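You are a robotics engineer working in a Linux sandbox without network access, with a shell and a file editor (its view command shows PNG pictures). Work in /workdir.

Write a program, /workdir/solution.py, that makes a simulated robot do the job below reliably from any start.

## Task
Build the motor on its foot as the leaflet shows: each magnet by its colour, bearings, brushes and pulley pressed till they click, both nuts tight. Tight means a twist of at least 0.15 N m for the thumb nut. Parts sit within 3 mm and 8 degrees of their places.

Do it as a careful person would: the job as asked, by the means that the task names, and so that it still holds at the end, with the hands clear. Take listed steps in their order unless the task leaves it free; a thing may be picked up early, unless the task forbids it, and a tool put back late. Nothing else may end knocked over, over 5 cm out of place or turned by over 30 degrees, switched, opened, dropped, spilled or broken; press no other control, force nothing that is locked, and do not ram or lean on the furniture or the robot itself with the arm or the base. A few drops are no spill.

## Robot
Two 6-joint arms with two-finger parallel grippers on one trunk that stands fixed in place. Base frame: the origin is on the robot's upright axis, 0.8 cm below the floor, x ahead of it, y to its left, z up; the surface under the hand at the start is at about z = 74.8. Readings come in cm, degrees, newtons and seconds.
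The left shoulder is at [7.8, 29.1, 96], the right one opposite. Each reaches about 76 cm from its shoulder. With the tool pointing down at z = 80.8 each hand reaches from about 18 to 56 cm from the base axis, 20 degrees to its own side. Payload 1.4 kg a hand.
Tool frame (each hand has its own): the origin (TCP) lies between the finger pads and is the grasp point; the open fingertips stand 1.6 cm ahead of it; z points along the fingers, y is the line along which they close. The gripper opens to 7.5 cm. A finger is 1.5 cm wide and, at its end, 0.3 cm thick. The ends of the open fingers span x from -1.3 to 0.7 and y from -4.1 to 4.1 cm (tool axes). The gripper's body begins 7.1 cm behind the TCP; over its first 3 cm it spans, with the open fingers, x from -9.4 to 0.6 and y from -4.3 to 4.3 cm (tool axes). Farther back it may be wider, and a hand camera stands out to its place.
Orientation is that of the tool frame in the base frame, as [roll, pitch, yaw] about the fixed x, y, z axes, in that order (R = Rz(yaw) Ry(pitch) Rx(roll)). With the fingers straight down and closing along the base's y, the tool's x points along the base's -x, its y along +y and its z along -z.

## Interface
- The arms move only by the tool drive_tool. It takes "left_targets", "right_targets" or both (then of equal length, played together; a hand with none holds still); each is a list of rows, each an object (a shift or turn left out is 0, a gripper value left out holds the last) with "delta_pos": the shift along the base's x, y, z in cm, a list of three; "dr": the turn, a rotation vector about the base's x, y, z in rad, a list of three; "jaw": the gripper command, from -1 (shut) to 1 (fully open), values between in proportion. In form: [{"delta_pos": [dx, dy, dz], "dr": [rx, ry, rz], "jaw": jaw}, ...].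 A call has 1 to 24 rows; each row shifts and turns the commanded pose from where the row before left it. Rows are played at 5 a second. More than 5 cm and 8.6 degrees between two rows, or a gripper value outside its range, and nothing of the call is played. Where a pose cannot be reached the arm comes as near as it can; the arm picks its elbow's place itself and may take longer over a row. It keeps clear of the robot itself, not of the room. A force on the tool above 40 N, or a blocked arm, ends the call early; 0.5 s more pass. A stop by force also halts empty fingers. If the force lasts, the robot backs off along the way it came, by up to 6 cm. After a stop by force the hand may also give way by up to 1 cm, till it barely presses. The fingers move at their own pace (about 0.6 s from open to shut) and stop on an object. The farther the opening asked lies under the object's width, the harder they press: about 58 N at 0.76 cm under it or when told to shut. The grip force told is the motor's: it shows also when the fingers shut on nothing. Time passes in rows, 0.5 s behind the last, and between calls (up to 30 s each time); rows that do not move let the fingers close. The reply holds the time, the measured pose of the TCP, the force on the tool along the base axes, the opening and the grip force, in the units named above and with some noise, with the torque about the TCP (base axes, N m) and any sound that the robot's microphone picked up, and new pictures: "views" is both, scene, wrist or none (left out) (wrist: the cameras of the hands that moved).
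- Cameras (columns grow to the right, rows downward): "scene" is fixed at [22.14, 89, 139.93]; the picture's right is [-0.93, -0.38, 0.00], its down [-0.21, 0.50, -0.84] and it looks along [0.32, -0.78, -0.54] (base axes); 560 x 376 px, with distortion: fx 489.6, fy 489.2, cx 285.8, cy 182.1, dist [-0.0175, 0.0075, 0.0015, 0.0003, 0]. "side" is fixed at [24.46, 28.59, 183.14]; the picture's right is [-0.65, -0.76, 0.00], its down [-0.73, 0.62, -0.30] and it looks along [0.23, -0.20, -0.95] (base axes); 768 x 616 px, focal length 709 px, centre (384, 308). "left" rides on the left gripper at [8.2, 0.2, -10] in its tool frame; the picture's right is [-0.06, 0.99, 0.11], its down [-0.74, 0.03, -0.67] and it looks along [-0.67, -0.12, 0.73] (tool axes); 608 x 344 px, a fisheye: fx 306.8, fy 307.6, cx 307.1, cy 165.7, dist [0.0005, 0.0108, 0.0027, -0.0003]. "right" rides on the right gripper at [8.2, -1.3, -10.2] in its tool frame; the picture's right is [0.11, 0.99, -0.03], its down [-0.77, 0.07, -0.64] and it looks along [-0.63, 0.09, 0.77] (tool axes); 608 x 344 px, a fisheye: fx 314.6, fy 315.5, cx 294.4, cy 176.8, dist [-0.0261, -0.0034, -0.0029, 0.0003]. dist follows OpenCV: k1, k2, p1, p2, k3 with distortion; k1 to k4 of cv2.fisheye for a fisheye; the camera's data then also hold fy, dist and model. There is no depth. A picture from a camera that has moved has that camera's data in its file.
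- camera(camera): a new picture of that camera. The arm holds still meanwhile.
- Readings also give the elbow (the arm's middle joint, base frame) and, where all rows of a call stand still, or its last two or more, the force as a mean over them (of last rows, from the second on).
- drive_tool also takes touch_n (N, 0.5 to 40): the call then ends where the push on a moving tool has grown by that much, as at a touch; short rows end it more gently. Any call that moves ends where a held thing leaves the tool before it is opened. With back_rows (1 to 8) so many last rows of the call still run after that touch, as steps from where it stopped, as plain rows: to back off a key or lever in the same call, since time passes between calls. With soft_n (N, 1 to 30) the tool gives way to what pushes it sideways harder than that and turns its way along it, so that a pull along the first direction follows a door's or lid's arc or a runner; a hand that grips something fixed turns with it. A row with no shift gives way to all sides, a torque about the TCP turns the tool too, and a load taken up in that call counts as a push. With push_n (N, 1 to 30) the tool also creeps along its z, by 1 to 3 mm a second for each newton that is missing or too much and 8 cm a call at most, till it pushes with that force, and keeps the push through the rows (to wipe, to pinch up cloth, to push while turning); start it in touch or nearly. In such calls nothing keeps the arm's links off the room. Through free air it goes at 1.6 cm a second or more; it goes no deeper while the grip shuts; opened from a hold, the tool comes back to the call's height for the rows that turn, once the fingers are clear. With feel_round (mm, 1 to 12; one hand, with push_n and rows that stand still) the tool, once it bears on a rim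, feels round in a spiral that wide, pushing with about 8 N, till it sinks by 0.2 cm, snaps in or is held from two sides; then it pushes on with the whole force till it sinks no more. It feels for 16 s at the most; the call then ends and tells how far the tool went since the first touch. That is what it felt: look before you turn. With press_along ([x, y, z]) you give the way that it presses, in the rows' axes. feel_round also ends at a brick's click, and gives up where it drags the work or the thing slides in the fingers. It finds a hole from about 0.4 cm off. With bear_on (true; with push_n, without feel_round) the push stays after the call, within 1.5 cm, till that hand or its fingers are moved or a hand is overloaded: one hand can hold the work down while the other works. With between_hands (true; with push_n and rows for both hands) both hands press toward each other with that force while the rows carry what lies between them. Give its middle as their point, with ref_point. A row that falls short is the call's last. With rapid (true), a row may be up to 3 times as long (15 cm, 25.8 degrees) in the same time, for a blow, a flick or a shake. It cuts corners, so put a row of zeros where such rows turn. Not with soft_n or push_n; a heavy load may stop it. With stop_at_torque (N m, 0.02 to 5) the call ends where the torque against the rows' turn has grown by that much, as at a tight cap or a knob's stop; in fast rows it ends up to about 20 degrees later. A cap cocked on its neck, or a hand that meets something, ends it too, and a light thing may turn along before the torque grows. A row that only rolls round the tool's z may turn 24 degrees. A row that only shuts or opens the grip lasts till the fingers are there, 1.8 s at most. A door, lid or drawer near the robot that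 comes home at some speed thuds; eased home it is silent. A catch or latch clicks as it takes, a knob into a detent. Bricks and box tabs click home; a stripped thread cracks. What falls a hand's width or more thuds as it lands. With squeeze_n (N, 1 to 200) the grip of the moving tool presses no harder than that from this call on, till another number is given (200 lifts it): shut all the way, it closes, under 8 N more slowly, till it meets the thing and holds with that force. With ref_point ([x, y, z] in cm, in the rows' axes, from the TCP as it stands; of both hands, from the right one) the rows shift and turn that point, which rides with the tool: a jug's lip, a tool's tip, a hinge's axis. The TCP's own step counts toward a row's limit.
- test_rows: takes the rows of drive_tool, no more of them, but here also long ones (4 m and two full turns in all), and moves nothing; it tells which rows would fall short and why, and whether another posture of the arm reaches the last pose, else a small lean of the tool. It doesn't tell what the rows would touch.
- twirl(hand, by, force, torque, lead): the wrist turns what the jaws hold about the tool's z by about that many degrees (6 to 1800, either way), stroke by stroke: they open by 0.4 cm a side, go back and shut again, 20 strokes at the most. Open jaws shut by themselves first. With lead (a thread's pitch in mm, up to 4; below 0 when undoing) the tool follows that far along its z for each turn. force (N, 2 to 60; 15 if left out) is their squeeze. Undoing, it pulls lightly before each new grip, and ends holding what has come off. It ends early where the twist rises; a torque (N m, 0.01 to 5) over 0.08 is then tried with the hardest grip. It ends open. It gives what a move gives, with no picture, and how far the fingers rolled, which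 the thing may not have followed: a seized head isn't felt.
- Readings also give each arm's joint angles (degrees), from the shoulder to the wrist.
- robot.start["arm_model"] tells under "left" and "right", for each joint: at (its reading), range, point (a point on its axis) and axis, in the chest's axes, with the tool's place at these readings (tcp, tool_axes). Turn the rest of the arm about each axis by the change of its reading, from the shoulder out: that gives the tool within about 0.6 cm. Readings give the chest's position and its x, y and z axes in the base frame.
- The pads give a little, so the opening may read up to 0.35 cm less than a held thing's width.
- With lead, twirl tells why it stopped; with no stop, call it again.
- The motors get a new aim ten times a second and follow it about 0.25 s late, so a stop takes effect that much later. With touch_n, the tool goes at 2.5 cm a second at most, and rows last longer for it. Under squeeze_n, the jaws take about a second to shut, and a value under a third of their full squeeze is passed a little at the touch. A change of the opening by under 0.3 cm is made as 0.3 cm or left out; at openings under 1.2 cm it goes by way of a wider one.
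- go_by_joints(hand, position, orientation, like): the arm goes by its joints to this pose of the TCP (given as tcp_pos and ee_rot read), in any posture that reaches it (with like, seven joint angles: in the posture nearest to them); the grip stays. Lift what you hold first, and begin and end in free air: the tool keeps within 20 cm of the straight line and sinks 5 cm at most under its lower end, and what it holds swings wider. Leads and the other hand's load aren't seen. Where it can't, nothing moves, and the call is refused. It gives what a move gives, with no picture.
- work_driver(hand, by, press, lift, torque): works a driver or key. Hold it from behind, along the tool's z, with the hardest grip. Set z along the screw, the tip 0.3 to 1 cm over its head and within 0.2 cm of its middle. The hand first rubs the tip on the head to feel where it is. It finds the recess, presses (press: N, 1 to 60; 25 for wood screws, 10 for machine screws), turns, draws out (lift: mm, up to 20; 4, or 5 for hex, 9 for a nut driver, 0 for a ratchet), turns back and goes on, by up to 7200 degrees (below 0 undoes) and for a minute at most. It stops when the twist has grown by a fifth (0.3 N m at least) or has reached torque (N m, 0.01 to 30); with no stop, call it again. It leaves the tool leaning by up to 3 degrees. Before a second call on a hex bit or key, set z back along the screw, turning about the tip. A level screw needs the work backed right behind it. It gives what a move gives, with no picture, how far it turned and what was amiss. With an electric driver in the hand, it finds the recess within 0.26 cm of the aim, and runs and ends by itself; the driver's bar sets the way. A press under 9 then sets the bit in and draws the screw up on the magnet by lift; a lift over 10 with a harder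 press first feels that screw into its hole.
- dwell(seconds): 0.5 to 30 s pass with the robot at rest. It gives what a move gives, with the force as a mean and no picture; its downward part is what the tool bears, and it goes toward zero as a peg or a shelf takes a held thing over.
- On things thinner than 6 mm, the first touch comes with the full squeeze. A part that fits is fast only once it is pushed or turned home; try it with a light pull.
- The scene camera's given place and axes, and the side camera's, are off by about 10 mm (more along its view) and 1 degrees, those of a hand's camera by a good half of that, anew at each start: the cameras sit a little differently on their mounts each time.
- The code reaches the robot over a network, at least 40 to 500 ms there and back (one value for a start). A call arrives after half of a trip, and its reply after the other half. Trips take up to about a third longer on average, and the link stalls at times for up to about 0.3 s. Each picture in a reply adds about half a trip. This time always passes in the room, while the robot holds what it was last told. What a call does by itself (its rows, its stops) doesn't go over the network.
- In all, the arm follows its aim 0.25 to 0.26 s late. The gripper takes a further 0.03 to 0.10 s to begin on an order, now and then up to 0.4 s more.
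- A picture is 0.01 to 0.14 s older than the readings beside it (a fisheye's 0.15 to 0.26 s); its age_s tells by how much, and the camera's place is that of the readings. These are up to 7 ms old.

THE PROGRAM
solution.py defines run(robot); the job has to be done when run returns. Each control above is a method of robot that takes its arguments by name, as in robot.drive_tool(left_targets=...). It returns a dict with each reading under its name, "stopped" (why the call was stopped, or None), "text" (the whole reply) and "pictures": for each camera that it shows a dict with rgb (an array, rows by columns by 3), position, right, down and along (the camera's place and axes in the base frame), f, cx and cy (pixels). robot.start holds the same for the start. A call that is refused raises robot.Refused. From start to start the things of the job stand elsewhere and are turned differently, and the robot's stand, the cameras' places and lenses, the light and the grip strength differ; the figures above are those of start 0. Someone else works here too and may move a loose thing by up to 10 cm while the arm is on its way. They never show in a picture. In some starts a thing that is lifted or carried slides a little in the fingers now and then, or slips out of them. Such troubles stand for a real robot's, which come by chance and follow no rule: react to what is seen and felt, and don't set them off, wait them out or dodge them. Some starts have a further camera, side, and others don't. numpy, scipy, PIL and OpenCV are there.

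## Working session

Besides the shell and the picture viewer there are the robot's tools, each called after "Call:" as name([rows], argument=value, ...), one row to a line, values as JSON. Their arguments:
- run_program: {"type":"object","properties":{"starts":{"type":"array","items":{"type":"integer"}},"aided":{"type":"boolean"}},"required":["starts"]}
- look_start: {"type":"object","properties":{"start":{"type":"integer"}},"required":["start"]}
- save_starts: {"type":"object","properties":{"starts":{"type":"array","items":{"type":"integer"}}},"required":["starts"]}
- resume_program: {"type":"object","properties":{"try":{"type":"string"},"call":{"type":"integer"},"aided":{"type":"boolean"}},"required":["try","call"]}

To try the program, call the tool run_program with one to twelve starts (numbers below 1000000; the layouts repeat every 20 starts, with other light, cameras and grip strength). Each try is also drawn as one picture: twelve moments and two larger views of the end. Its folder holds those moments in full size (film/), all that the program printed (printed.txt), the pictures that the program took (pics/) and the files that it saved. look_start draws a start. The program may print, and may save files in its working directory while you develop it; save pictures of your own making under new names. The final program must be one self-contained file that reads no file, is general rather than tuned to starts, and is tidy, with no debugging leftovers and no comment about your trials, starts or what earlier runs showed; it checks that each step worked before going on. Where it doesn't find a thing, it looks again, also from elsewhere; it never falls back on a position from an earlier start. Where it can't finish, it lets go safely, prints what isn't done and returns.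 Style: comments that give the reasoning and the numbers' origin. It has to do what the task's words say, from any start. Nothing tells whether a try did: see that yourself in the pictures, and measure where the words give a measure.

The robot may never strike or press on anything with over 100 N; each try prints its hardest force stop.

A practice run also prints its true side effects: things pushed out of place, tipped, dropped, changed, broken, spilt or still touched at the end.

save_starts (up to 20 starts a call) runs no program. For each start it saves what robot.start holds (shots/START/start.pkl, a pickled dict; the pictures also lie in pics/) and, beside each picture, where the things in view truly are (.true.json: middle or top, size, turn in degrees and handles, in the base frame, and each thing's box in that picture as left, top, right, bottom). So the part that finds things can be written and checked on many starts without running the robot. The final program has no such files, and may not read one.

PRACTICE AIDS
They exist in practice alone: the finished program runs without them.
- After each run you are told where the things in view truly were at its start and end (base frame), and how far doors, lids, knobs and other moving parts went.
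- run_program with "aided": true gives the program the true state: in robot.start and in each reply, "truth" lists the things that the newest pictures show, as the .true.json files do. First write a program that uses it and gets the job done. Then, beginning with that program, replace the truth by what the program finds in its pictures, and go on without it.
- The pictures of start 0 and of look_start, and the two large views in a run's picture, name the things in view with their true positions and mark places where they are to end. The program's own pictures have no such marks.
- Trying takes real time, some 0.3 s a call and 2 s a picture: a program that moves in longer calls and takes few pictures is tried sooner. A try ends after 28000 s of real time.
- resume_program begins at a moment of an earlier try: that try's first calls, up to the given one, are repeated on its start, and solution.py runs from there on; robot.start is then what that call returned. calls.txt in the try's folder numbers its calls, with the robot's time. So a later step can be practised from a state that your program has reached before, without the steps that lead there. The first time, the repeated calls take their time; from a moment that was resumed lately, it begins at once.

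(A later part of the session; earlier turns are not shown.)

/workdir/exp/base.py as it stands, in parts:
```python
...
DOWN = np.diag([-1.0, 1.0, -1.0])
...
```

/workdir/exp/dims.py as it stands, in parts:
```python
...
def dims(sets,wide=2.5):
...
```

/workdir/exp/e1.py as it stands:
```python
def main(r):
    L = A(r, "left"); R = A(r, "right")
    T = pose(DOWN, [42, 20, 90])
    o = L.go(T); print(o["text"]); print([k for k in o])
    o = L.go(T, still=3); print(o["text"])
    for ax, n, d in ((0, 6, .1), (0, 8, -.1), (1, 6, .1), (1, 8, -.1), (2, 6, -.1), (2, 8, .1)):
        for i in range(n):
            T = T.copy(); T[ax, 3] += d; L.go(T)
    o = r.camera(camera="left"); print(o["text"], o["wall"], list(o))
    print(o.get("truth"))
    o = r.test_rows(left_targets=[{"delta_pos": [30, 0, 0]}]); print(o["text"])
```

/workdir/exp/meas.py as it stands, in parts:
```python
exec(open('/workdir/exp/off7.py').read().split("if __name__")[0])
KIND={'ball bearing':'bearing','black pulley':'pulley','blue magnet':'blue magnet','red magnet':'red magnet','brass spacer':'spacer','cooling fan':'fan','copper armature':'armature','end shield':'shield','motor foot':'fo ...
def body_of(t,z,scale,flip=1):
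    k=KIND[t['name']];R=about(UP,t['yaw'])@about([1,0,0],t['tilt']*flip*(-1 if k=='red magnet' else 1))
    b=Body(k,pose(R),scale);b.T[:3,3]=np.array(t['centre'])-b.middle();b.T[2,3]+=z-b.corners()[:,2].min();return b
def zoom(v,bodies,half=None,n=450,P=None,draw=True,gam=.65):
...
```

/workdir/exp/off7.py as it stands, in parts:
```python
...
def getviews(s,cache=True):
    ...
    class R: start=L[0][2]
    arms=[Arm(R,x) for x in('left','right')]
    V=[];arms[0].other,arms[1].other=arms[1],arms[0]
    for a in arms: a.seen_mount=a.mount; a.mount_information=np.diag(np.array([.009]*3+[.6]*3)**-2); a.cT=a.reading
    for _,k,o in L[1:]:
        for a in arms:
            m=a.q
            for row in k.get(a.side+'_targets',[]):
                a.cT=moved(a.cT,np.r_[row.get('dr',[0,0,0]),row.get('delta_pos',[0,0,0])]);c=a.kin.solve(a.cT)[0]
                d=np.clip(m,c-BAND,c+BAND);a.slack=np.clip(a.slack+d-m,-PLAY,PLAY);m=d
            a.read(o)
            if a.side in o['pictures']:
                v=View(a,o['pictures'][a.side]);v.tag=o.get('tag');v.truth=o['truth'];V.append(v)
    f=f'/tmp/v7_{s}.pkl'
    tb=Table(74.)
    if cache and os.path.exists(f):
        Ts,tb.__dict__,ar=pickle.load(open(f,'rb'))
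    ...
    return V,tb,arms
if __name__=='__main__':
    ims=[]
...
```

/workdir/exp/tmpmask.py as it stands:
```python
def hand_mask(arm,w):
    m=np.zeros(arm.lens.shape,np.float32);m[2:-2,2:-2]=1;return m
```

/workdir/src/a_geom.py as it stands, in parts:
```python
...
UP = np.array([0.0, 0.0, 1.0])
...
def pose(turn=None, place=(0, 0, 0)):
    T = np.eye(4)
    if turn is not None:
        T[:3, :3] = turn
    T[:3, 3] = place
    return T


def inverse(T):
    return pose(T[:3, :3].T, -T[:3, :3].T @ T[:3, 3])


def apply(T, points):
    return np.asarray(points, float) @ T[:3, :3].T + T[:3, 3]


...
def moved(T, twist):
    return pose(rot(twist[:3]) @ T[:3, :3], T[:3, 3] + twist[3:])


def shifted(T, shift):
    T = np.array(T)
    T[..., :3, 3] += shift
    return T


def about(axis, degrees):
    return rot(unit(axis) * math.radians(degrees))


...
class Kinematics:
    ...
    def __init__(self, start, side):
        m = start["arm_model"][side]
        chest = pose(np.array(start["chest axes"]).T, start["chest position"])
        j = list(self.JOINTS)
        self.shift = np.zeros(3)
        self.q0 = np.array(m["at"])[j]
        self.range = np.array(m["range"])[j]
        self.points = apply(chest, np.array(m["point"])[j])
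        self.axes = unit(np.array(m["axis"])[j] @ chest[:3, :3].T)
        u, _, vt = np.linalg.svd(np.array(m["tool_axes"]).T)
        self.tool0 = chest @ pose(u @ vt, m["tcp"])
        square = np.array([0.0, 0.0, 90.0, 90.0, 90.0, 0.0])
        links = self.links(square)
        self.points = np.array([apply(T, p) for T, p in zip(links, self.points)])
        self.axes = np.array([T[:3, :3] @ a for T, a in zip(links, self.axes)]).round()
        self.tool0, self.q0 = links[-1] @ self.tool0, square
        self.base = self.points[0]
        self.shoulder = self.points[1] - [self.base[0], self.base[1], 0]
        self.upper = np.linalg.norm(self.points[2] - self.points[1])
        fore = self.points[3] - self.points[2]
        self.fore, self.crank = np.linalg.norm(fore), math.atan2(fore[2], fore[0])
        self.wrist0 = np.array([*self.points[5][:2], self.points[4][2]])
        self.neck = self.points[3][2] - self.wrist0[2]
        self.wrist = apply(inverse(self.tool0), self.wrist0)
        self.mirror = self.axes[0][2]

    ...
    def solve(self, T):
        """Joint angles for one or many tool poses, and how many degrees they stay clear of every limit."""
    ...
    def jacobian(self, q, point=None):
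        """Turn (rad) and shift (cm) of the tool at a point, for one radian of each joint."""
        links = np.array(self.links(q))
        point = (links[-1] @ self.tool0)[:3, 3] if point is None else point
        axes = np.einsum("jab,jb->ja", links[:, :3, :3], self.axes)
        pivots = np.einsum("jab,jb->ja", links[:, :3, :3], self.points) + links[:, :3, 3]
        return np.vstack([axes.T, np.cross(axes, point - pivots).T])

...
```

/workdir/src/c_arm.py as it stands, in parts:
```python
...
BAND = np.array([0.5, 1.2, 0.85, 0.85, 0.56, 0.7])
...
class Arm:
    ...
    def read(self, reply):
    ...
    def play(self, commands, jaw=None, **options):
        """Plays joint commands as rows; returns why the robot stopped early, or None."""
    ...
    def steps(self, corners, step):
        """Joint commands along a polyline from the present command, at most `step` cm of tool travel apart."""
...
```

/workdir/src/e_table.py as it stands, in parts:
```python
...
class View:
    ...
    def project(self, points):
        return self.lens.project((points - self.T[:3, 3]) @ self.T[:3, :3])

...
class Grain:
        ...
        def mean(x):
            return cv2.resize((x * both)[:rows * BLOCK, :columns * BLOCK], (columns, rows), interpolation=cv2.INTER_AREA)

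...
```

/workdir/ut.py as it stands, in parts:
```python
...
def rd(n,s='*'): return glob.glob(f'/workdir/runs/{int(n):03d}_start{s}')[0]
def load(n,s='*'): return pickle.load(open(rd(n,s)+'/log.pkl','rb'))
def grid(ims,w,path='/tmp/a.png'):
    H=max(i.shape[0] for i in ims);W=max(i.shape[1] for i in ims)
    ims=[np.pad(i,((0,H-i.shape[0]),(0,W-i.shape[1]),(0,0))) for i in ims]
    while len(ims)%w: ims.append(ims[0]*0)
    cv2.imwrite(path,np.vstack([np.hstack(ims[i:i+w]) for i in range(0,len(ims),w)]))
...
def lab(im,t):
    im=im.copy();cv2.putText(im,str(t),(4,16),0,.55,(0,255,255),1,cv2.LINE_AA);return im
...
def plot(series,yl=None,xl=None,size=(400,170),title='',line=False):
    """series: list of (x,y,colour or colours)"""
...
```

View /tmp/a.png

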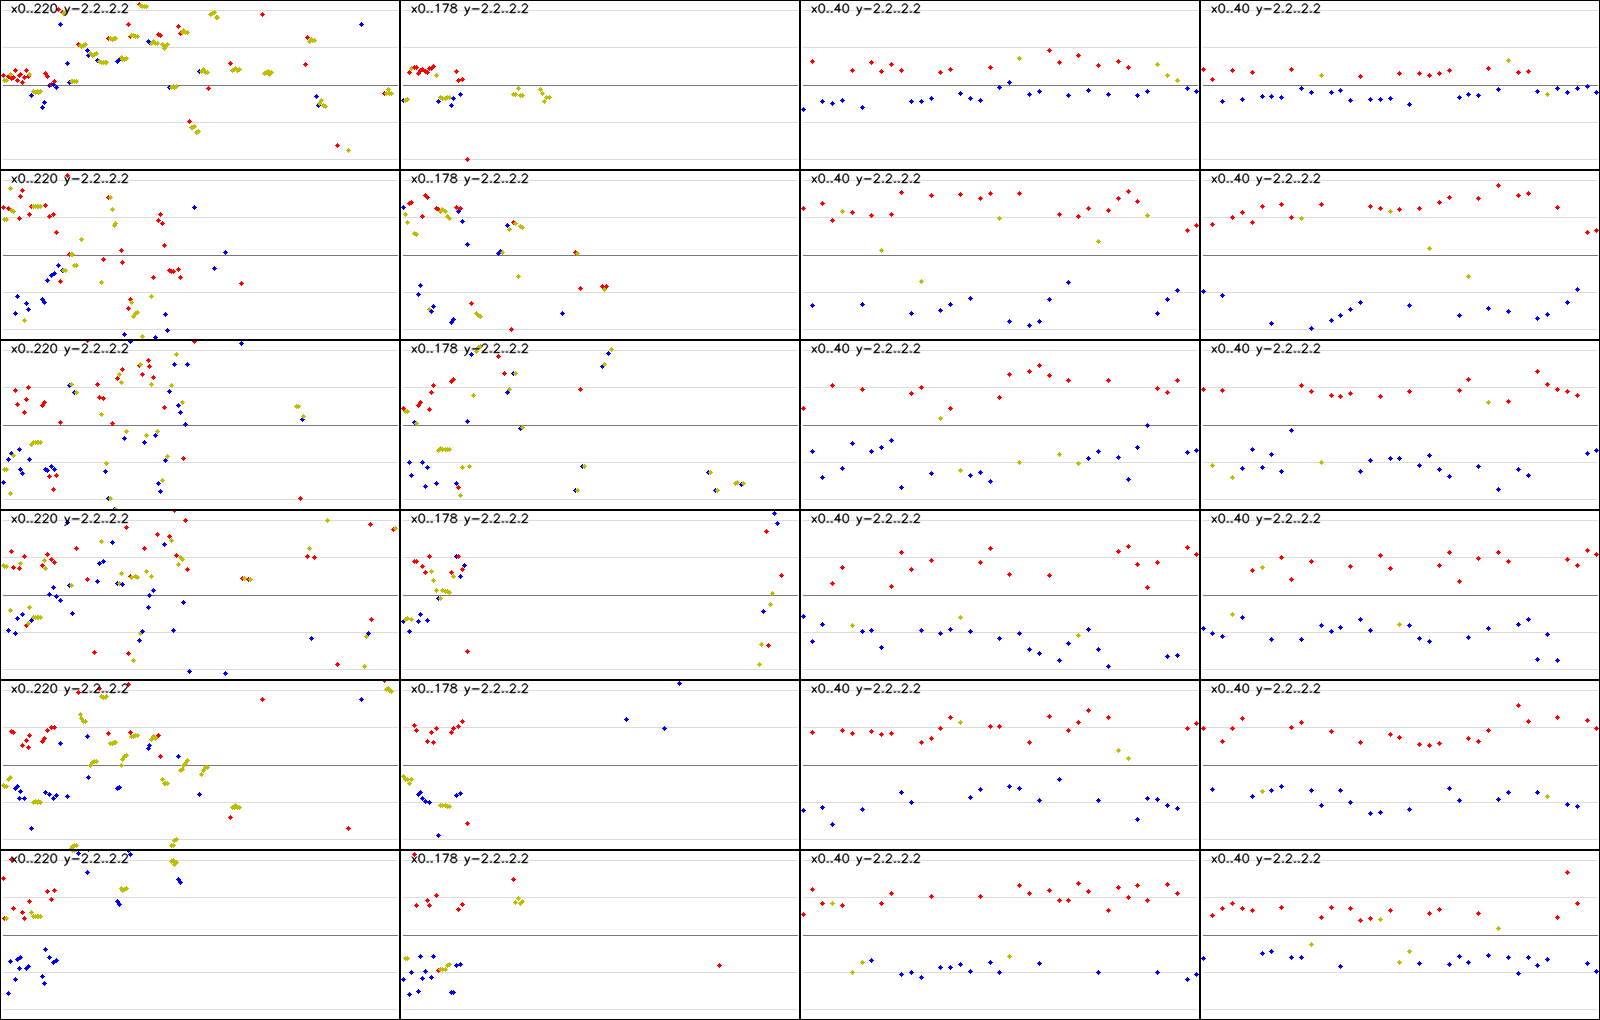

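```bash
cd /workdir && export OMP_NUM_THREADS=1 && cat > /tmp/t6.py <<'E'
exec(open('/workdir/exp/off7.py').read().split("if __name")[0])
import re
from collections import Counter
C=Counter();ex={}
for n,s in ((7,17),(7,7),(6,3),(5,0),(4,0)):
    L=load(n,s)
    for i,(_,k,o) in enumerate(L[1:]):
        for l in o['text'].split('\n'):
            key=re.sub(r'[-\d.]+','#',l)[:150];C[key]+=1;ex[key]=l
for k,v in C.items():
    if v<500: print(v,ex[k][:330])
print(L[0][2]['arm_model']['left']['range'])
L=load(7,7)
class R: start=L[0][2]
a=Arm(R,'left');T=a.reading;i=0
for _,k,o in L[1:]:
    if 'left_targets' not in k: continue
    i+=1;mm=99
    for row in k['left_targets']: T=moved(T,np.r_[row.get('dr',[0,0,0]),row.get('delta_pos',[0,0,0])]);mm=min(mm,a.kin.solve(T)[1])
    a.read(o)
    if i in (29,31,32,56,62,96,103,108,135,139,150,151,152,153,154): print(i,round(mm),a.q.round(0),(a.kin.solve(T)[0]-a.q).round(1),[l[:60] for l in o['text'].split('\n') if 'short' in l])
E
python /tmp/t6.py
```

```text
324 right joints allow a turn about the tool's z of: [130.0, -110.0]
243 left_mean force: [-6.96, 7.18, -1.05]
243 right_mean force: [1.87, 0.54, 0.32]
4 right hand out of reach, approached as far as the arm can: row 2 (row 2: the arm would meet the other arm; short by 0.0 cm and 7.0 degrees)
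4 left hand out of reach, approached as far as the arm can: row 1 (row 1: the arm would meet the other arm; short by 2.0 cm and 6.0 degrees)
27 left hand out of reach, approached as far as the arm can: row 1 (row 1: joint 4 at its end (1 is at the shoulder); short by 0.5 cm and 1.0 degrees)
1 left hand out of reach, approached as far as the arm can: row 7 (row 7: the arm is stretched; short by 1.1 cm and 3.0 degrees)
4 left hand out of reach, approached as far as the arm can: row 1 (row 1: the arm can't take that pose from this posture; short by 0.4 cm and 6.0 degrees)
3 left hand out of reach, approached as far as the arm can: row 2 (row 2: the arm would meet the robot's body; short by 1.1 cm and 0.0 degrees)
3 right hand out of reach, approached as far as the arm can: row 17 (row 17: joint 6 at its end (1 is at the shoulder); short by 0.2 cm and 3.0 degrees)
[[-148.0, 173.0], [-88.0, 118.0], [0.0, 0.0], [2.0, 175.0], [-88.0, 88.0], [2.0, 178.0], [-118.0, 118.0]]
29 10 [ 38.  16.  81.  75.  86. -53.] [-2.4  2.8 -2.9  0.8 -4.7 -4.6] ['left hand out of reach, approached as far as the arm can: ro']
31 10 [ 64.  13.  79.  83. 118. -20.] [-28.2   5.9  -1.1  -7.9 -36.9 -37.5] ['left hand out of reach, approached as far as the arm can: ro']
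32 6 [ 67.  15.  77.  86. 121. -16.] [-4.9 -1.3  1.9 -4.5 -5.  -7.1] ['left hand out of reach, approached as far as the arm can: ro']
56 6 [28. 51. 41. 87. 91. 88.] [-12.6  -3.6  11.2 -17.6 -22.2 -93.8] ['left hand out of reach, approached as far as the arm can: ro']
62 21 [ 32.  41.  59.  87.  92. 104.] [-11.3  -6.9  16.1 -23.3 -12.3 -82.9] ['left hand out of reach, approached as far as the arm can: ro']
96 10 [ 33.  43.  58.  87. 105.   0.] [-16.3 -14.4  23.3  -9.6 -11.5  81.3] ['left hand out of reach, approached as far as the arm can: ro']
103 20 [  11.   -7.  125.   45.   52. -116.] [-18.9  22.4 -21.6  11.  -16.   27.8] ['left hand out of reach, approached as far as the arm can: ro']
108 20 [  11.   -7.  126.   44.   52. -117.] [-16.1  49.2 -67.1  10.7   8.   21.7] ['left hand out of reach, approached as far as the arm can: ro']
135 24 [   6.  -52.  161.   61.   36. -107.] [-20.9  78.2 -39.6 -33.4  11.1  12.6] ['left hand out of reach, approached as far as the arm can: ro']
139 51 [ 88. -35. 125.  87. 133.  73.] [-88.9  32.1  -1.3 -60.7 -26.2 -34. ] ['left hand out of reach, approached as far as the arm can: ro']
150 12 [ 56. -16. 115.  87.  77. -20.] [-44.   32.3 -14.4 -23.5  35.7   9. ] ['left hand out of reach, approached as far as the arm can: ro']
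151 13 [ 56. -16. 115.  87.  77. -21.] [-40.4  24.   -1.6 -33.8  30.6 -84.3] ['left hand out of reach, approached as far as the arm can: ro']
152 13 [ 56. -16. 115.  87.  77. -21.] [-40.4  24.   -1.5 -33.8  30.6 -84.2] []
153 13 [ 56. -11. 137.  62.  77. -22.] [-40.6  33.5  -9.8 -36.3  30.8 -83.7] ['left hand out of reach, approached as far as the arm can: ro']
154 13 [ 56. -15. 115.  86.  76. -22.] [-40.3  22.7  -1.6 -32.4  30.9 -83.4] ['left hand out of reach, approached as far as the arm can: ro']
```

```bash
cd /workdir
cat > exp/e6.py <<'E'
def main(r):
    L=Arm(r,'left');R=Arm(r,'right');rng=np.random.default_rng(0);out=[]
    R.play(R.steps([np.array([-35,12,92,76,90,0.])],4))
    for yaw,tilt in ((-45,0),(0,10)):
      T0=pose(about(UP,yaw)@DOWN@about([0,1,0],-tilt),[35,0,88])
      L.play(L.steps([L.kin.solve(T0)[0]],4))
      for n in (2,5,10):
        for i in range(10):
            T=shifted(T0,rng.uniform(-.15,.15,3));q=L.kin.solve(T)[0];q0=L.kin.solve(shifted(T,[0,0,1.5]))[0]
            q0[[0,4,5]]-=[.8,1,1];d=np.sign(q-q0)
            cs=L.steps([q0-d*BAND],1)+[q0-d*BAND]+[q0+(q-q0)*(1-(1-t)**1.5)+d*BAND for t in np.linspace(0,1,n+1)[1:]]
            L.play(cs);e=L.q-q;steps=[]
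            if i<3:
                L.play([L.command]*8);steps.append(L.q-q)
                for k in range(5): L.play([L.command+d*.1]);steps.append(L.q-q)
            out.append((yaw,n,q,q0,e,steps))
    pickle.dump(out,open('out.pkl','wb'))
E
cat src/a_geom.py src/b_view.py src/c_arm.py exp/base.py exp/e6.py > solution.py
```

```text
(no output)
```

Call:
run_program(starts=[5,6,15,19], aided=true)

```text
start 5: the program ran to its end; ended at 288 s after 171 calls; force stops 0; side effects: none; picture: runs/008_start5/film.png
truly, at the start (base frame, cm): motor foot middle [57.8, -8.1, 78.2], turned -93.0 degrees; copper armature middle [64.2, 2.3, 78.8], turned 172.0 degrees; brass spacer middle [45.9, -7.4, 74.1], turned -150.0 degrees; steel motor can middle [51.2, 18.9, 76.6], turned 160.0 degrees; end shield middle [36.5, 10.0, 74.3], turned -24.0 degrees; cooling fan middle [40.2, -4.7, 74.7], turned 163.0 degrees; ball bearing middle [47.5, -11.7, 74.1], turned -97.0 degrees; red magnet middle [69.1, 11.3, 74.4], turned -85.0 degrees; blue magnet middle [58.3, 38.4, 74.4], turned 65.0 degrees; ball bearing middle [50.1, -17.8, 74.1], turned 143.0 degrees; yellow carbon brush middle [65.0, -20.7, 74.1], turned -56.0 degrees; yellow carbon brush middle [68.7, -26.3, 74.1], turned 73.0 degrees; thumb nut middle [52.6, 29.2, 74.3], turned -46.0 degrees; thumb nut middle [51.9, -39.8, 74.3], turned -62.0 degrees; black pulley middle [54.8, -35.2, 74.4], turned -80.0 degrees; parts block middle [53.8, -23.3, 74.9], turned -138.0 degrees
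truly, at the end (base frame, cm): motor foot middle [57.8, -8.1, 78.2], turned -93.0 degrees; copper armature middle [64.2, 2.3, 78.8], turned 172.0 degrees; brass spacer middle [45.9, -7.4, 74.1], turned -150.0 degrees; steel motor can middle [51.2, 18.9, 76.6], turned 160.0 degrees; end shield middle [36.5, 10.0, 74.3], turned -24.0 degrees; cooling fan middle [40.2, -4.7, 74.7], turned 163.0 degrees; ball bearing middle [47.5, -11.7, 74.1], turned -97.0 degrees; red magnet middle [69.1, 11.3, 74.4], turned -85.0 degrees; blue magnet middle [58.3, 38.4, 74.4], turned 65.0 degrees; ball bearing middle [50.1, -17.8, 74.1], turned 143.0 degrees; yellow carbon brush middle [65.0, -20.7, 74.1], turned -56.0 degrees; yellow carbon brush middle [68.7, -26.3, 74.1], turned 73.0 degrees; thumb nut middle [52.6, 29.2, 74.3], turned -46.0 degrees; thumb nut middle [51.9, -39.8, 74.3], turned -62.0 degrees; black pulley middle [54.8, -35.2, 74.4], turned -80.0 degrees; parts block middle [53.8, -23.3, 74.9], turned -138.0 degrees

start 6: the program ran to its end; ended at 316 s after 171 calls; force stops 0; side effects: none; picture: runs/008_start6/film.png
truly, at the start (base frame, cm): motor foot middle [50.8, 13.2, 78.0], turned -122.0 degrees; copper armature middle [66.9, 5.4, 78.7], turned 155.0 degrees; brass spacer middle [54.2, 29.8, 73.5], turned 173.0 degrees; steel motor can middle [65.0, 15.2, 76.3], turned 98.0 degrees; end shield middle [54.3, 45.3, 73.8], turned -133.0 degrees; cooling fan middle [33.8, 35.7, 74.1], turned -73.0 degrees; ball bearing middle [38.7, 4.2, 73.5], turned 58.0 degrees; red magnet middle [45.4, 27.5, 73.9], turned -107.0 degrees; blue magnet middle [60.1, 31.2, 73.9], turned -129.0 degrees; ball bearing middle [27.1, -0.2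, 73.5], turned 63.0 degrees; yellow carbon brush middle [65.6, -11.3, 73.5], turned -22.0 degrees; yellow carbon brush middle [63.6, -19.4, 73.5], turned 126.0 degrees; thumb nut middle [54.0, -25.1, 73.8], turned 58.0 degrees; thumb nut middle [57.4, -30.2, 73.8], turned -13.0 degrees; black pulley middle [29.8, 45.0, 73.9], turned 160.0 degrees; parts block middle [58.2, -7.5, 74.4], turned 84.0 degrees
truly, at the end (base frame, cm): motor foot middle [50.8, 13.2, 78.0], turned -122.0 degrees; copper armature middle [66.9, 5.4, 78.7], turned 155.0 degrees; brass spacer middle [54.2, 29.8, 73.5], turned 173.0 degrees; steel motor can middle [65.0, 15.2, 76.3], turned 98.0 degrees; end shield middle [54.3, 45.3, 73.8], turned -133.0 degrees; cooling fan middle [33.8, 35.7, 74.1], turned -73.0 degrees; ball bearing middle [38.7, 4.2, 73.5], turned 58.0 degrees; red magnet middle [45.4, 27.5, 73.9], turned -107.0 degrees; blue magnet middle [60.1, 31.2, 73.9], turned -129.0 degrees; ball bearing middle [27.1, -0.2, 73.5], turned 63.0 degrees; yellow carbon brush middle [65.6, -11.3, 73.5], turned -22.0 degrees; yellow carbon brush middle [63.6, -19.4, 73.5], turned 126.0 degrees; thumb nut middle [54.0, -25.1, 73.8], turned 58.0 degrees; thumb nut middle [57.4, -30.2, 73.8], turned -13.0 degrees; black pulley middle [29.8, 45.0, 73.9], turned 160.0 degrees; parts block middle [58.2, -7.5, 74.4], turned 84.0 degrees

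start 15: the program ran to its end; ended at 322 s after 171 calls; force stops 0; side effects: none; picture: runs/008_start15/film.png
truly, at the start (base frame, cm): motor foot middle [53.8, 0.2, 78.8], turned -56.0 degrees; copper armature middle [61.1, 20.4, 79.5], turned -14.0 degrees; brass spacer middle [40.8, -11.8, 74.3], turned -159.0 degrees; steel motor can middle [34.3, 19.3, 77.1], turned 105.0 degrees; end shield middle [35.2, -7.0, 74.6], turned 73.0 degrees; cooling fan middle [38.3, 36.1, 74.9], turned -82.0 degrees; ball bearing middle [50.5, -22.0, 74.3], turned -82.0 degrees; red magnet middle [44.2, 21.5, 74.7], turned -49.0 degrees; blue magnet middle [38.3, 27.7, 74.7], turned -17.0 degrees; ball bearing middle [42.0, -24.4, 74.3], turned -18.0 degrees; yellow carbon brush middle [58.6, -12.0, 74.9], turned -42.0 degrees; yellow carbon brush middle [59.8, -21.9, 76.2], turned 96.0 degrees; thumb nut middle [46.1, -8.6, 74.6], turned 1.0 degrees; thumb nut middle [42.5, -0.7, 74.6], turned 165.0 degrees; black pulley middle [56.2, 36.2, 74.6], turned 164.0 degrees; parts block middle [59.3, -16.7, 75.1], turned -84.0 degrees
truly, at the end (base frame, cm): motor foot middle [53.8, 0.2, 78.8], turned -56.0 degrees; copper armature middle [61.1, 20.4, 79.5], turned -14.0 degrees; brass spacer middle [40.8, -11.8, 74.3], turned -159.0 degrees; steel motor can middle [34.3, 19.3, 77.1], turned 105.0 degrees; end shield middle [35.2, -7.0, 74.6], turned 73.0 degrees; cooling fan middle [38.3, 36.1, 74.9], turned -82.0 degrees; ball bearing middle [50.5, -22.0, 74.3], turned -82.0 degrees; red magnet middle [44.2, 21.5, 74.7], turned -49.0 degrees; blue magnet middle [38.3, 27.7, 74.7], turned -17.0 degrees; ball bearing middle [42.0, -24.4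, 74.3], turned -18.0 degrees; yellow carbon brush middle [58.6, -12.0, 74.9], turned -42.0 degrees; yellow carbon brush middle [59.8, -21.9, 76.2], turned 96.0 degrees; thumb nut middle [46.1, -8.6, 74.6], turned 1.0 degrees; thumb nut middle [42.5, -0.7, 74.6], turned 165.0 degrees; black pulley middle [56.2, 36.2, 74.6], turned 164.0 degrees; parts block middle [59.3, -16.7, 75.1], turned -84.0 degrees

start 19: the program ran to its end; ended at 305 s after 171 calls; force stops 0; side effects: none; picture: runs/008_start19/film.png
truly, at the start (base frame, cm): motor foot middle [57.2, -7.1, 78.3], turned -121.0 degrees; copper armature middle [52.8, -47.3, 79.0], turned -30.0 degrees; brass spacer middle [49.4, -34.0, 73.9], turned 119.0 degrees; steel motor can middle [59.7, 38.6, 76.6], turned 146.0 degrees; end shield middle [54.8, 16.4, 74.2], turned -55.0 degrees; cooling fan middle [37.5, -34.6, 74.5], turned 138.0 degrees; ball bearing middle [47.2, -17.6, 73.9], turned -5.0 degrees; red magnet middle [38.8, 36.8, 74.3], turned 10.0 degrees; blue magnet middle [65.0, 18.0, 74.3], turned 102.0 degrees; ball bearing middle [34.5, -28.4, 73.9], turned -33.0 degrees; yellow carbon brush middle [49.6, -3.6, 73.9], turned 12.0 degrees; yellow carbon brush middle [54.8, -35.3, 75.8], turned 93.0 degrees; thumb nut middle [46.0, -28.9, 74.2], turned -95.0 degrees; thumb nut middle [74.7, 9.3, 74.2], turned 119.0 degrees; black pulley middle [45.2, 7.6, 74.2], turned 44.0 degrees; parts block middle [55.0, -30.4, 74.7], turned -92.0 degrees
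truly, at the end (base frame, cm): motor foot middle [57.2, -7.1, 78.3], turned -121.0 degrees; copper armature middle [52.8, -47.3, 79.0], turned -30.0 degrees; brass spacer middle [49.4, -34.0, 73.9], turned 119.0 degrees; steel motor can middle [59.7, 38.6, 76.6], turned 146.0 degrees; end shield middle [54.8, 16.4, 74.2], turned -55.0 degrees; cooling fan middle [37.5, -34.6, 74.5], turned 138.0 degrees; ball bearing middle [47.2, -17.6, 73.9], turned -5.0 degrees; red magnet middle [38.8, 36.8, 74.3], turned 10.0 degrees; blue magnet middle [65.0, 18.0, 74.3], turned 102.0 degrees; ball bearing middle [34.5, -28.4, 73.9], turned -33.0 degrees; yellow carbon brush middle [49.6, -3.6, 73.9], turned 12.0 degrees; yellow carbon brush middle [54.8, -35.3, 75.8], turned 93.0 degrees; thumb nut middle [46.0, -28.9, 74.2], turned -95.0 degrees; thumb nut middle [74.7, 9.3, 74.2], turned 119.0 degrees; black pulley middle [45.2, 7.6, 74.2], turned 44.0 degrees; parts block middle [55.0, -30.4, 74.7], turned -92.0 degrees
```

```bash
cd /workdir && cat > /tmp/t7.py <<'E'
exec(open('/workdir/exp/off7.py').read().split("if __name")[0])
n0=max(int(p.split('/')[-1][:3]) for p in glob.glob('/workdir/runs/*'))
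for s in (5,6,15,19):
    O=pickle.load(open(rd(n0,s)+'/out.pkl','rb'));L=load(n0,s);k=Kinematics(L[0][2],'left');print(s,sum(o.get('wall',0) for _,_,o in L),L[-1][2]['clock'],len(L))
    for i in range(0,60,10):
        o=O[i:i+10];E=np.array([x[4] for x in o]);J=k.jacobian(o[0][2])[3:]*np.radians(1)
        print(' ',o[0][:2],E.mean(0).round(2),E.std(0).round(2),((E@J.T).std(0)*10).round(2))
    if s<7:
      for x in (O[11],O[21],O[51]): print((x[2]-x[3]).round(1),(np.diff([x[4]]+x[5],axis=0)*np.sign(x[2]-x[3])*100).round().astype(int).T.tolist())
E
python /tmp/t7.py
```

```text
5 153.88476634025574 288.1 172
  (-45, 2) [ 0.11  0.47 -0.43  0.48 -0.2  -0.12] [0.16 0.28 0.53 0.39 0.1  0.14] [0.77 1.32 1.84]
  (-45, 5) [ 0.01  0.53 -0.47  0.36 -0.09 -0.06] [0.1  0.31 0.34 0.2  0.05 0.14] [0.9  0.47 1.58]
  (-45, 10) [-0.02  0.47 -0.35  0.2   0.02  0.02] [0.11 0.32 0.34 0.26 0.2  0.17] [0.57 0.52 2.29]
  (0, 2) [ 0.09  0.56 -0.76  0.89 -0.22 -0.09] [0.14 0.22 0.39 0.25 0.04 0.13] [1.23 1.31 2.73]
  (0, 5) [-0.01  0.51 -1.47  1.09 -0.2   0.04] [0.08 0.18 0.31 0.24 0.12 0.11] [0.54 0.66 1.12]
  (0, 10) [-0.04  1.29 -2.09  1.59 -0.22  0.23] [0.07 0.35 0.23 0.19 0.09 0.18] [0.44 0.54 1.97]
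[ 0.8  0.3  2.9 -3.2  1.   1. ] [[2, 0, 14, -1, 5, 17], [1, -4, 4, 1, 1, 1], [0, 3, 4, 31, 4, 9], [4, 22, 19, 16, 19, -4], [5, 0, 20, 1, 9, 31], [6, 0, 27, 4, 3, 38]]
[ 0.8  0.3  3.  -3.2  1.   1. ] [[0, -2, 2, 16, 20, 4], [0, 1, 3, -3, 13, 28], [0, 0, 12, 31, 15, -9], [0, 17, 19, 21, 7, -12], [0, 1, -2, 0, 21, -1], [0, 4, 7, 13, 35, 7]]
[ 0.8  0.6  2.5 -3.1  1.   1. ] [[0, 8, 3, 8, 20, 27], [1, 2, 6, 4, 4, 54], [-2, 7, 23, 12, 33, 4], [1, 3, 32, 15, 26, 10], [0, 10, -3, 0, 2, 32], [0, 10, 11, 4, 16, 26]]
6 164.06680607795715 315.9 172
  (-45, 2) [ 0.12  0.44 -0.17  0.32 -0.28 -0.09] [0.07 0.3  0.39 0.26 0.04 0.13] [0.71 0.56 1.77]
  (-45, 5) [-0.01  0.63 -0.62  0.31 -0.18  0.08] [0.1  0.3  0.27 0.17 0.11 0.09] [0.8  0.9  2.48]
  (-45, 10) [ 0.01  0.56 -0.64  0.33 -0.06  0.02] [0.09 0.26 0.32 0.23 0.08 0.09] [0.74 0.54 2.71]
  (0, 2) [-0.05  0.5  -1.15  1.15 -0.25 -0.11] [0.07 0.18 0.22 0.22 0.09 0.07] [0.55 0.82 1.56]
  (0, 5) [-0.07  0.74 -1.8   1.33 -0.31  0.08] [0.09 0.18 0.21 0.18 0.09 0.07] [0.52 0.69 1.27]
  (0, 10) [ 0.01  1.05 -2.32  1.69 -0.32  0.34] [0.07 0.14 0.33 0.24 0.08 0.13] [0.71 0.7  1.81]
[ 0.8  0.3  2.9 -3.2  1.   1. ] [[1, 0, 19, 11, 7, 7], [1, 0, -1, -1, 0, 0], [1, 0, 2, 2, 62, -1], [0, 14, 19, 15, 36, 0], [-1, 0, 1, 20, 11, 20], [11, 0, -1, 1, 8, 34]]
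[ 0.8  0.3  3.  -3.2  1.   1. ] [[1, 7, 11, 2, 10, 11], [0, 2, -1, 2, -2, -1], [1, 20, 3, 0, 30, 15], [-1, 25, 8, 8, 28, 25], [0, 1, 20, 10, 0, 0], [0, -1, 31, 11, 10, 11]]
[ 0.8  0.6  2.5 -3.1  1.   1. ] [[1, 1, 14, 29, 1, 18], [1, -3, 0, -1, 6, 37], [1, 40, 37, 8, -3, -2], [0, 15, 46, 2, 4, 12], [0, 0, 2, 25, -1, 16], [0, -3, 11, 34, 10, 27]]
15 166.7566990852356 321.5 172
  (-45, 2) [-0.07  0.4  -0.16  0.18 -0.23 -0.33] [0.09 0.3  0.32 0.2  0.08 0.13] [0.92 0.73 2.2 ]
  (-45, 5) [-0.12  0.62 -0.6   0.24 -0.15 -0.24] [0.05 0.31 0.19 0.14 0.12 0.11] [0.58 0.49 2.18]
  (-45, 10) [-0.18  0.63 -0.43  0.05  0.02 -0.18] [0.13 0.29 0.4  0.29 0.16 0.17] [1.05 0.66 3.26]
  (0, 2) [-0.18  0.49 -0.68  0.69 -0.18 -0.4 ] [0.12 0.21 0.41 0.26 0.12 0.11] [0.81 1.12 2.12]
  (0, 5) [-0.25  0.65 -1.54  1.06 -0.31 -0.21] [0.07 0.2  0.2  0.12 0.08 0.11] [0.44 0.48 1.  ]
  (0, 10) [-0.21  0.83 -1.96  1.38 -0.35 -0.01] [0.07 0.22 0.23 0.16 0.09 0.14] [0.76 0.55 2.34]
19 159.7436671257019 305.1 172
  (-45, 2) [ 0.12  0.64 -0.2   0.16 -0.32 -0.06] [0.14 0.36 0.87 0.54 0.12 0.14] [1.38 1.76 3.85]
  (-45, 5) [ 0.    0.62 -0.66  0.19 -0.18  0.07] [0.08 0.24 0.33 0.17 0.08 0.05] [0.89 0.77 2.26]
  (-45, 10) [-0.08  0.68 -0.76  0.24 -0.08 -0.03] [0.07 0.24 0.38 0.25 0.1  0.11] [0.76 0.78 2.83]
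  (0, 2) [ 0.    0.51 -0.73  0.73 -0.2  -0.04] [0.14 0.22 0.49 0.28 0.08 0.11] [1.21 1.25 2.36]
  (0, 5) [-0.08  0.92 -1.64  1.01 -0.25  0.06] [0.1  0.2  0.34 0.25 0.04 0.14] [0.62 0.92 1.95]
  (0, 10) [-0.12  1.1  -2.35  1.66 -0.4   0.31] [0.11 0.15 0.28 0.17 0.1  0.06] [0.84 0.66 1.65]
```

```bash
cd /workdir && cat > /tmp/t7.py <<'E'
exec(open('/workdir/exp/off7.py').read().split("if __name")[0])
ims=[]
for s in (5,6):
    O=pickle.load(open(rd(8,s)+'/out.pkl','rb'));L=load(8,s);k=Kinematics(L[0][2],'left')
    E=np.array([x[4] for x in O]);C=np.array([k.jacobian(x[2])@np.radians(x[4])*[57,57,57,1,1,1] for x in O])
    x=np.arange(60)
    for A,t in ((E[:,:3],'j123'),(E[:,3:],'j456'),(C[:,:3],'rot'),(C[:,3:],'pos')): ims.append(plot([(x,A[:,j],'rgb'[j]) for j in range(3)],size=(800,260),title=t,line=True))
grid(ims,2)
E
python /tmp/t7.py
```

```text
(no output)
```

View /tmp/a.png

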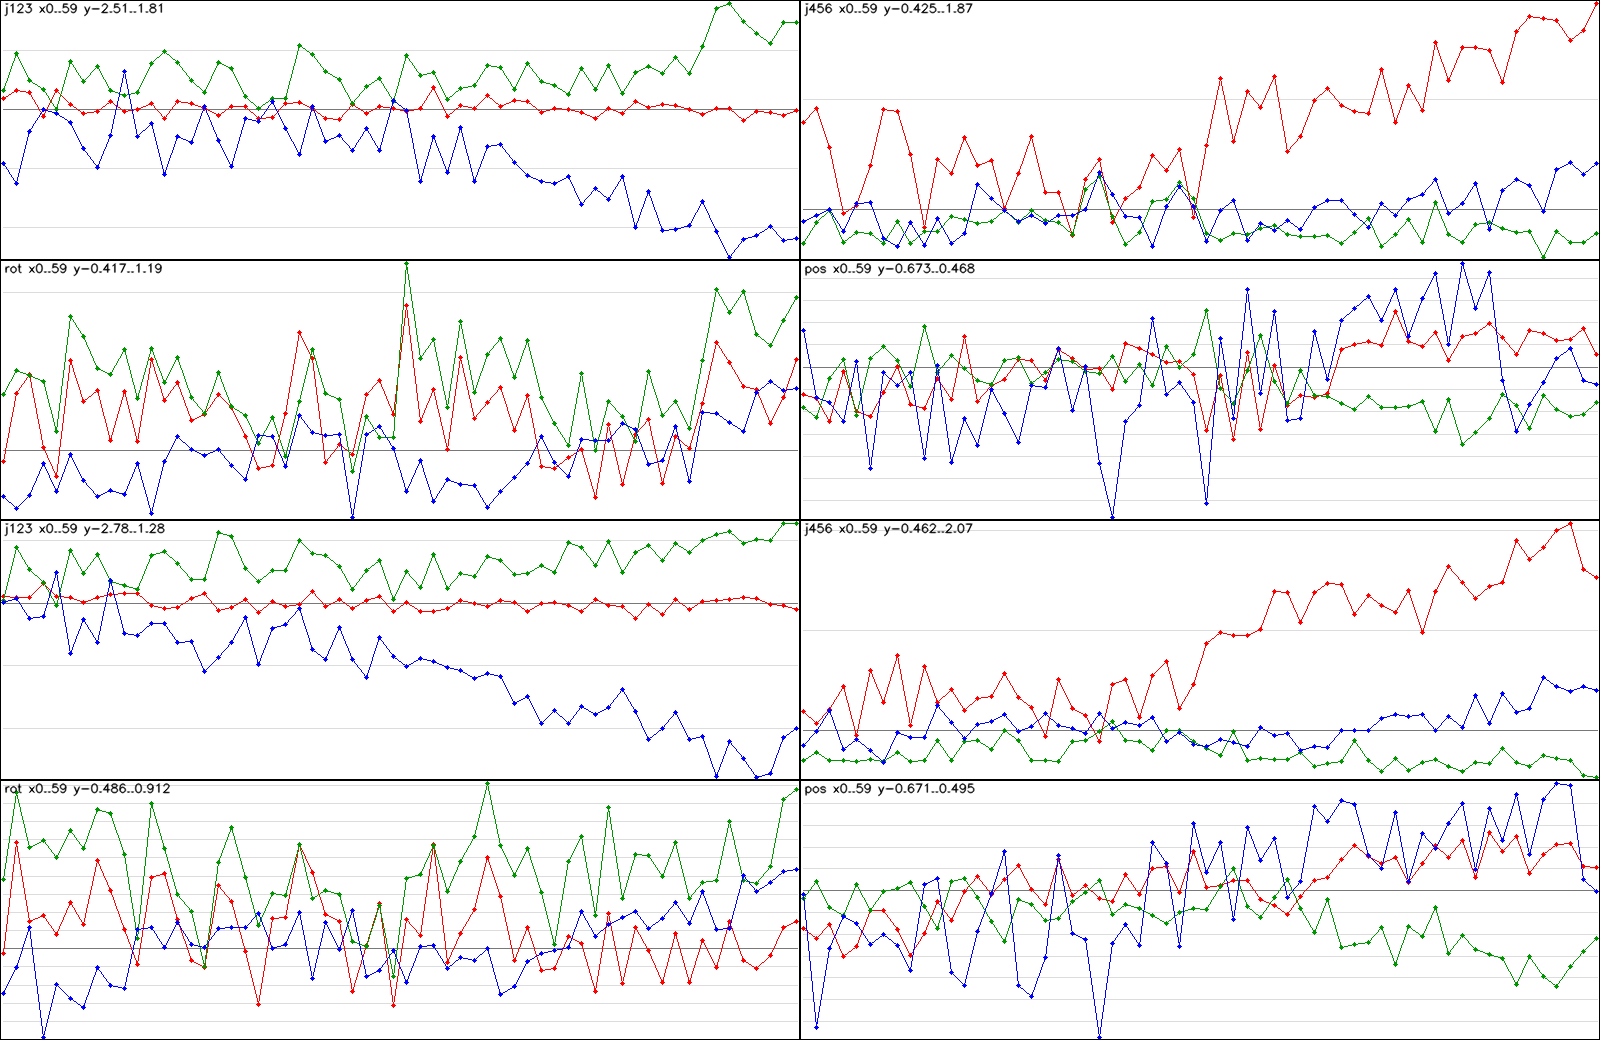

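```bash
cd /workdir && export OMP_NUM_THREADS=1 && cat > /tmp/t8.py <<'E'
exec(open('/workdir/exp/off7.py').read().split("if __name")[0])
V,tb,arms=getviews(17);ims=[]
O=[v for v in V if v.tag=='other']
for v in O:
    T=v.other_hand[0];e=apply(inverse(T),v.T[:3,3]);print(e.round(0),end=' ')
    side=abs(e[1])>abs(e[0]+3)
    a,z=np.meshgrid(np.linspace(-14,14,449),np.linspace(-24,4,449))
    P=np.stack([a,0*a,z] if side else [0*a+(8 if e[0]>0 else -4.4),a,z],-1)
    im=cv2.remap(np.ascontiguousarray(v.rgb[:,:,::-1]),v.project(apply(T,P)).astype(np.float32),None,cv2.INTER_CUBIC);im=(255*(im/255.)**.55).astype(np.uint8)
    im[::32,::4]=(0,0,255);im[::4,::32]=(0,0,255);im[384]=im[:,224]=(255,0,0);ims.append(lab(im,('x ' if side else 'y ')+str(e.round())))
grid(ims[:8],4)
E
python /tmp/t8.py
```

```text
[ 24.  19. -17.] [ 24.   4. -23.] [  1.  30. -17.] [ 11.  22. -23.] [-24.  18. -17.] [-11.  22. -23.] [-24.  18. -17.] [-13.  21. -22.] [-25.  17. -16.] [-12.  21. -22.] 
```

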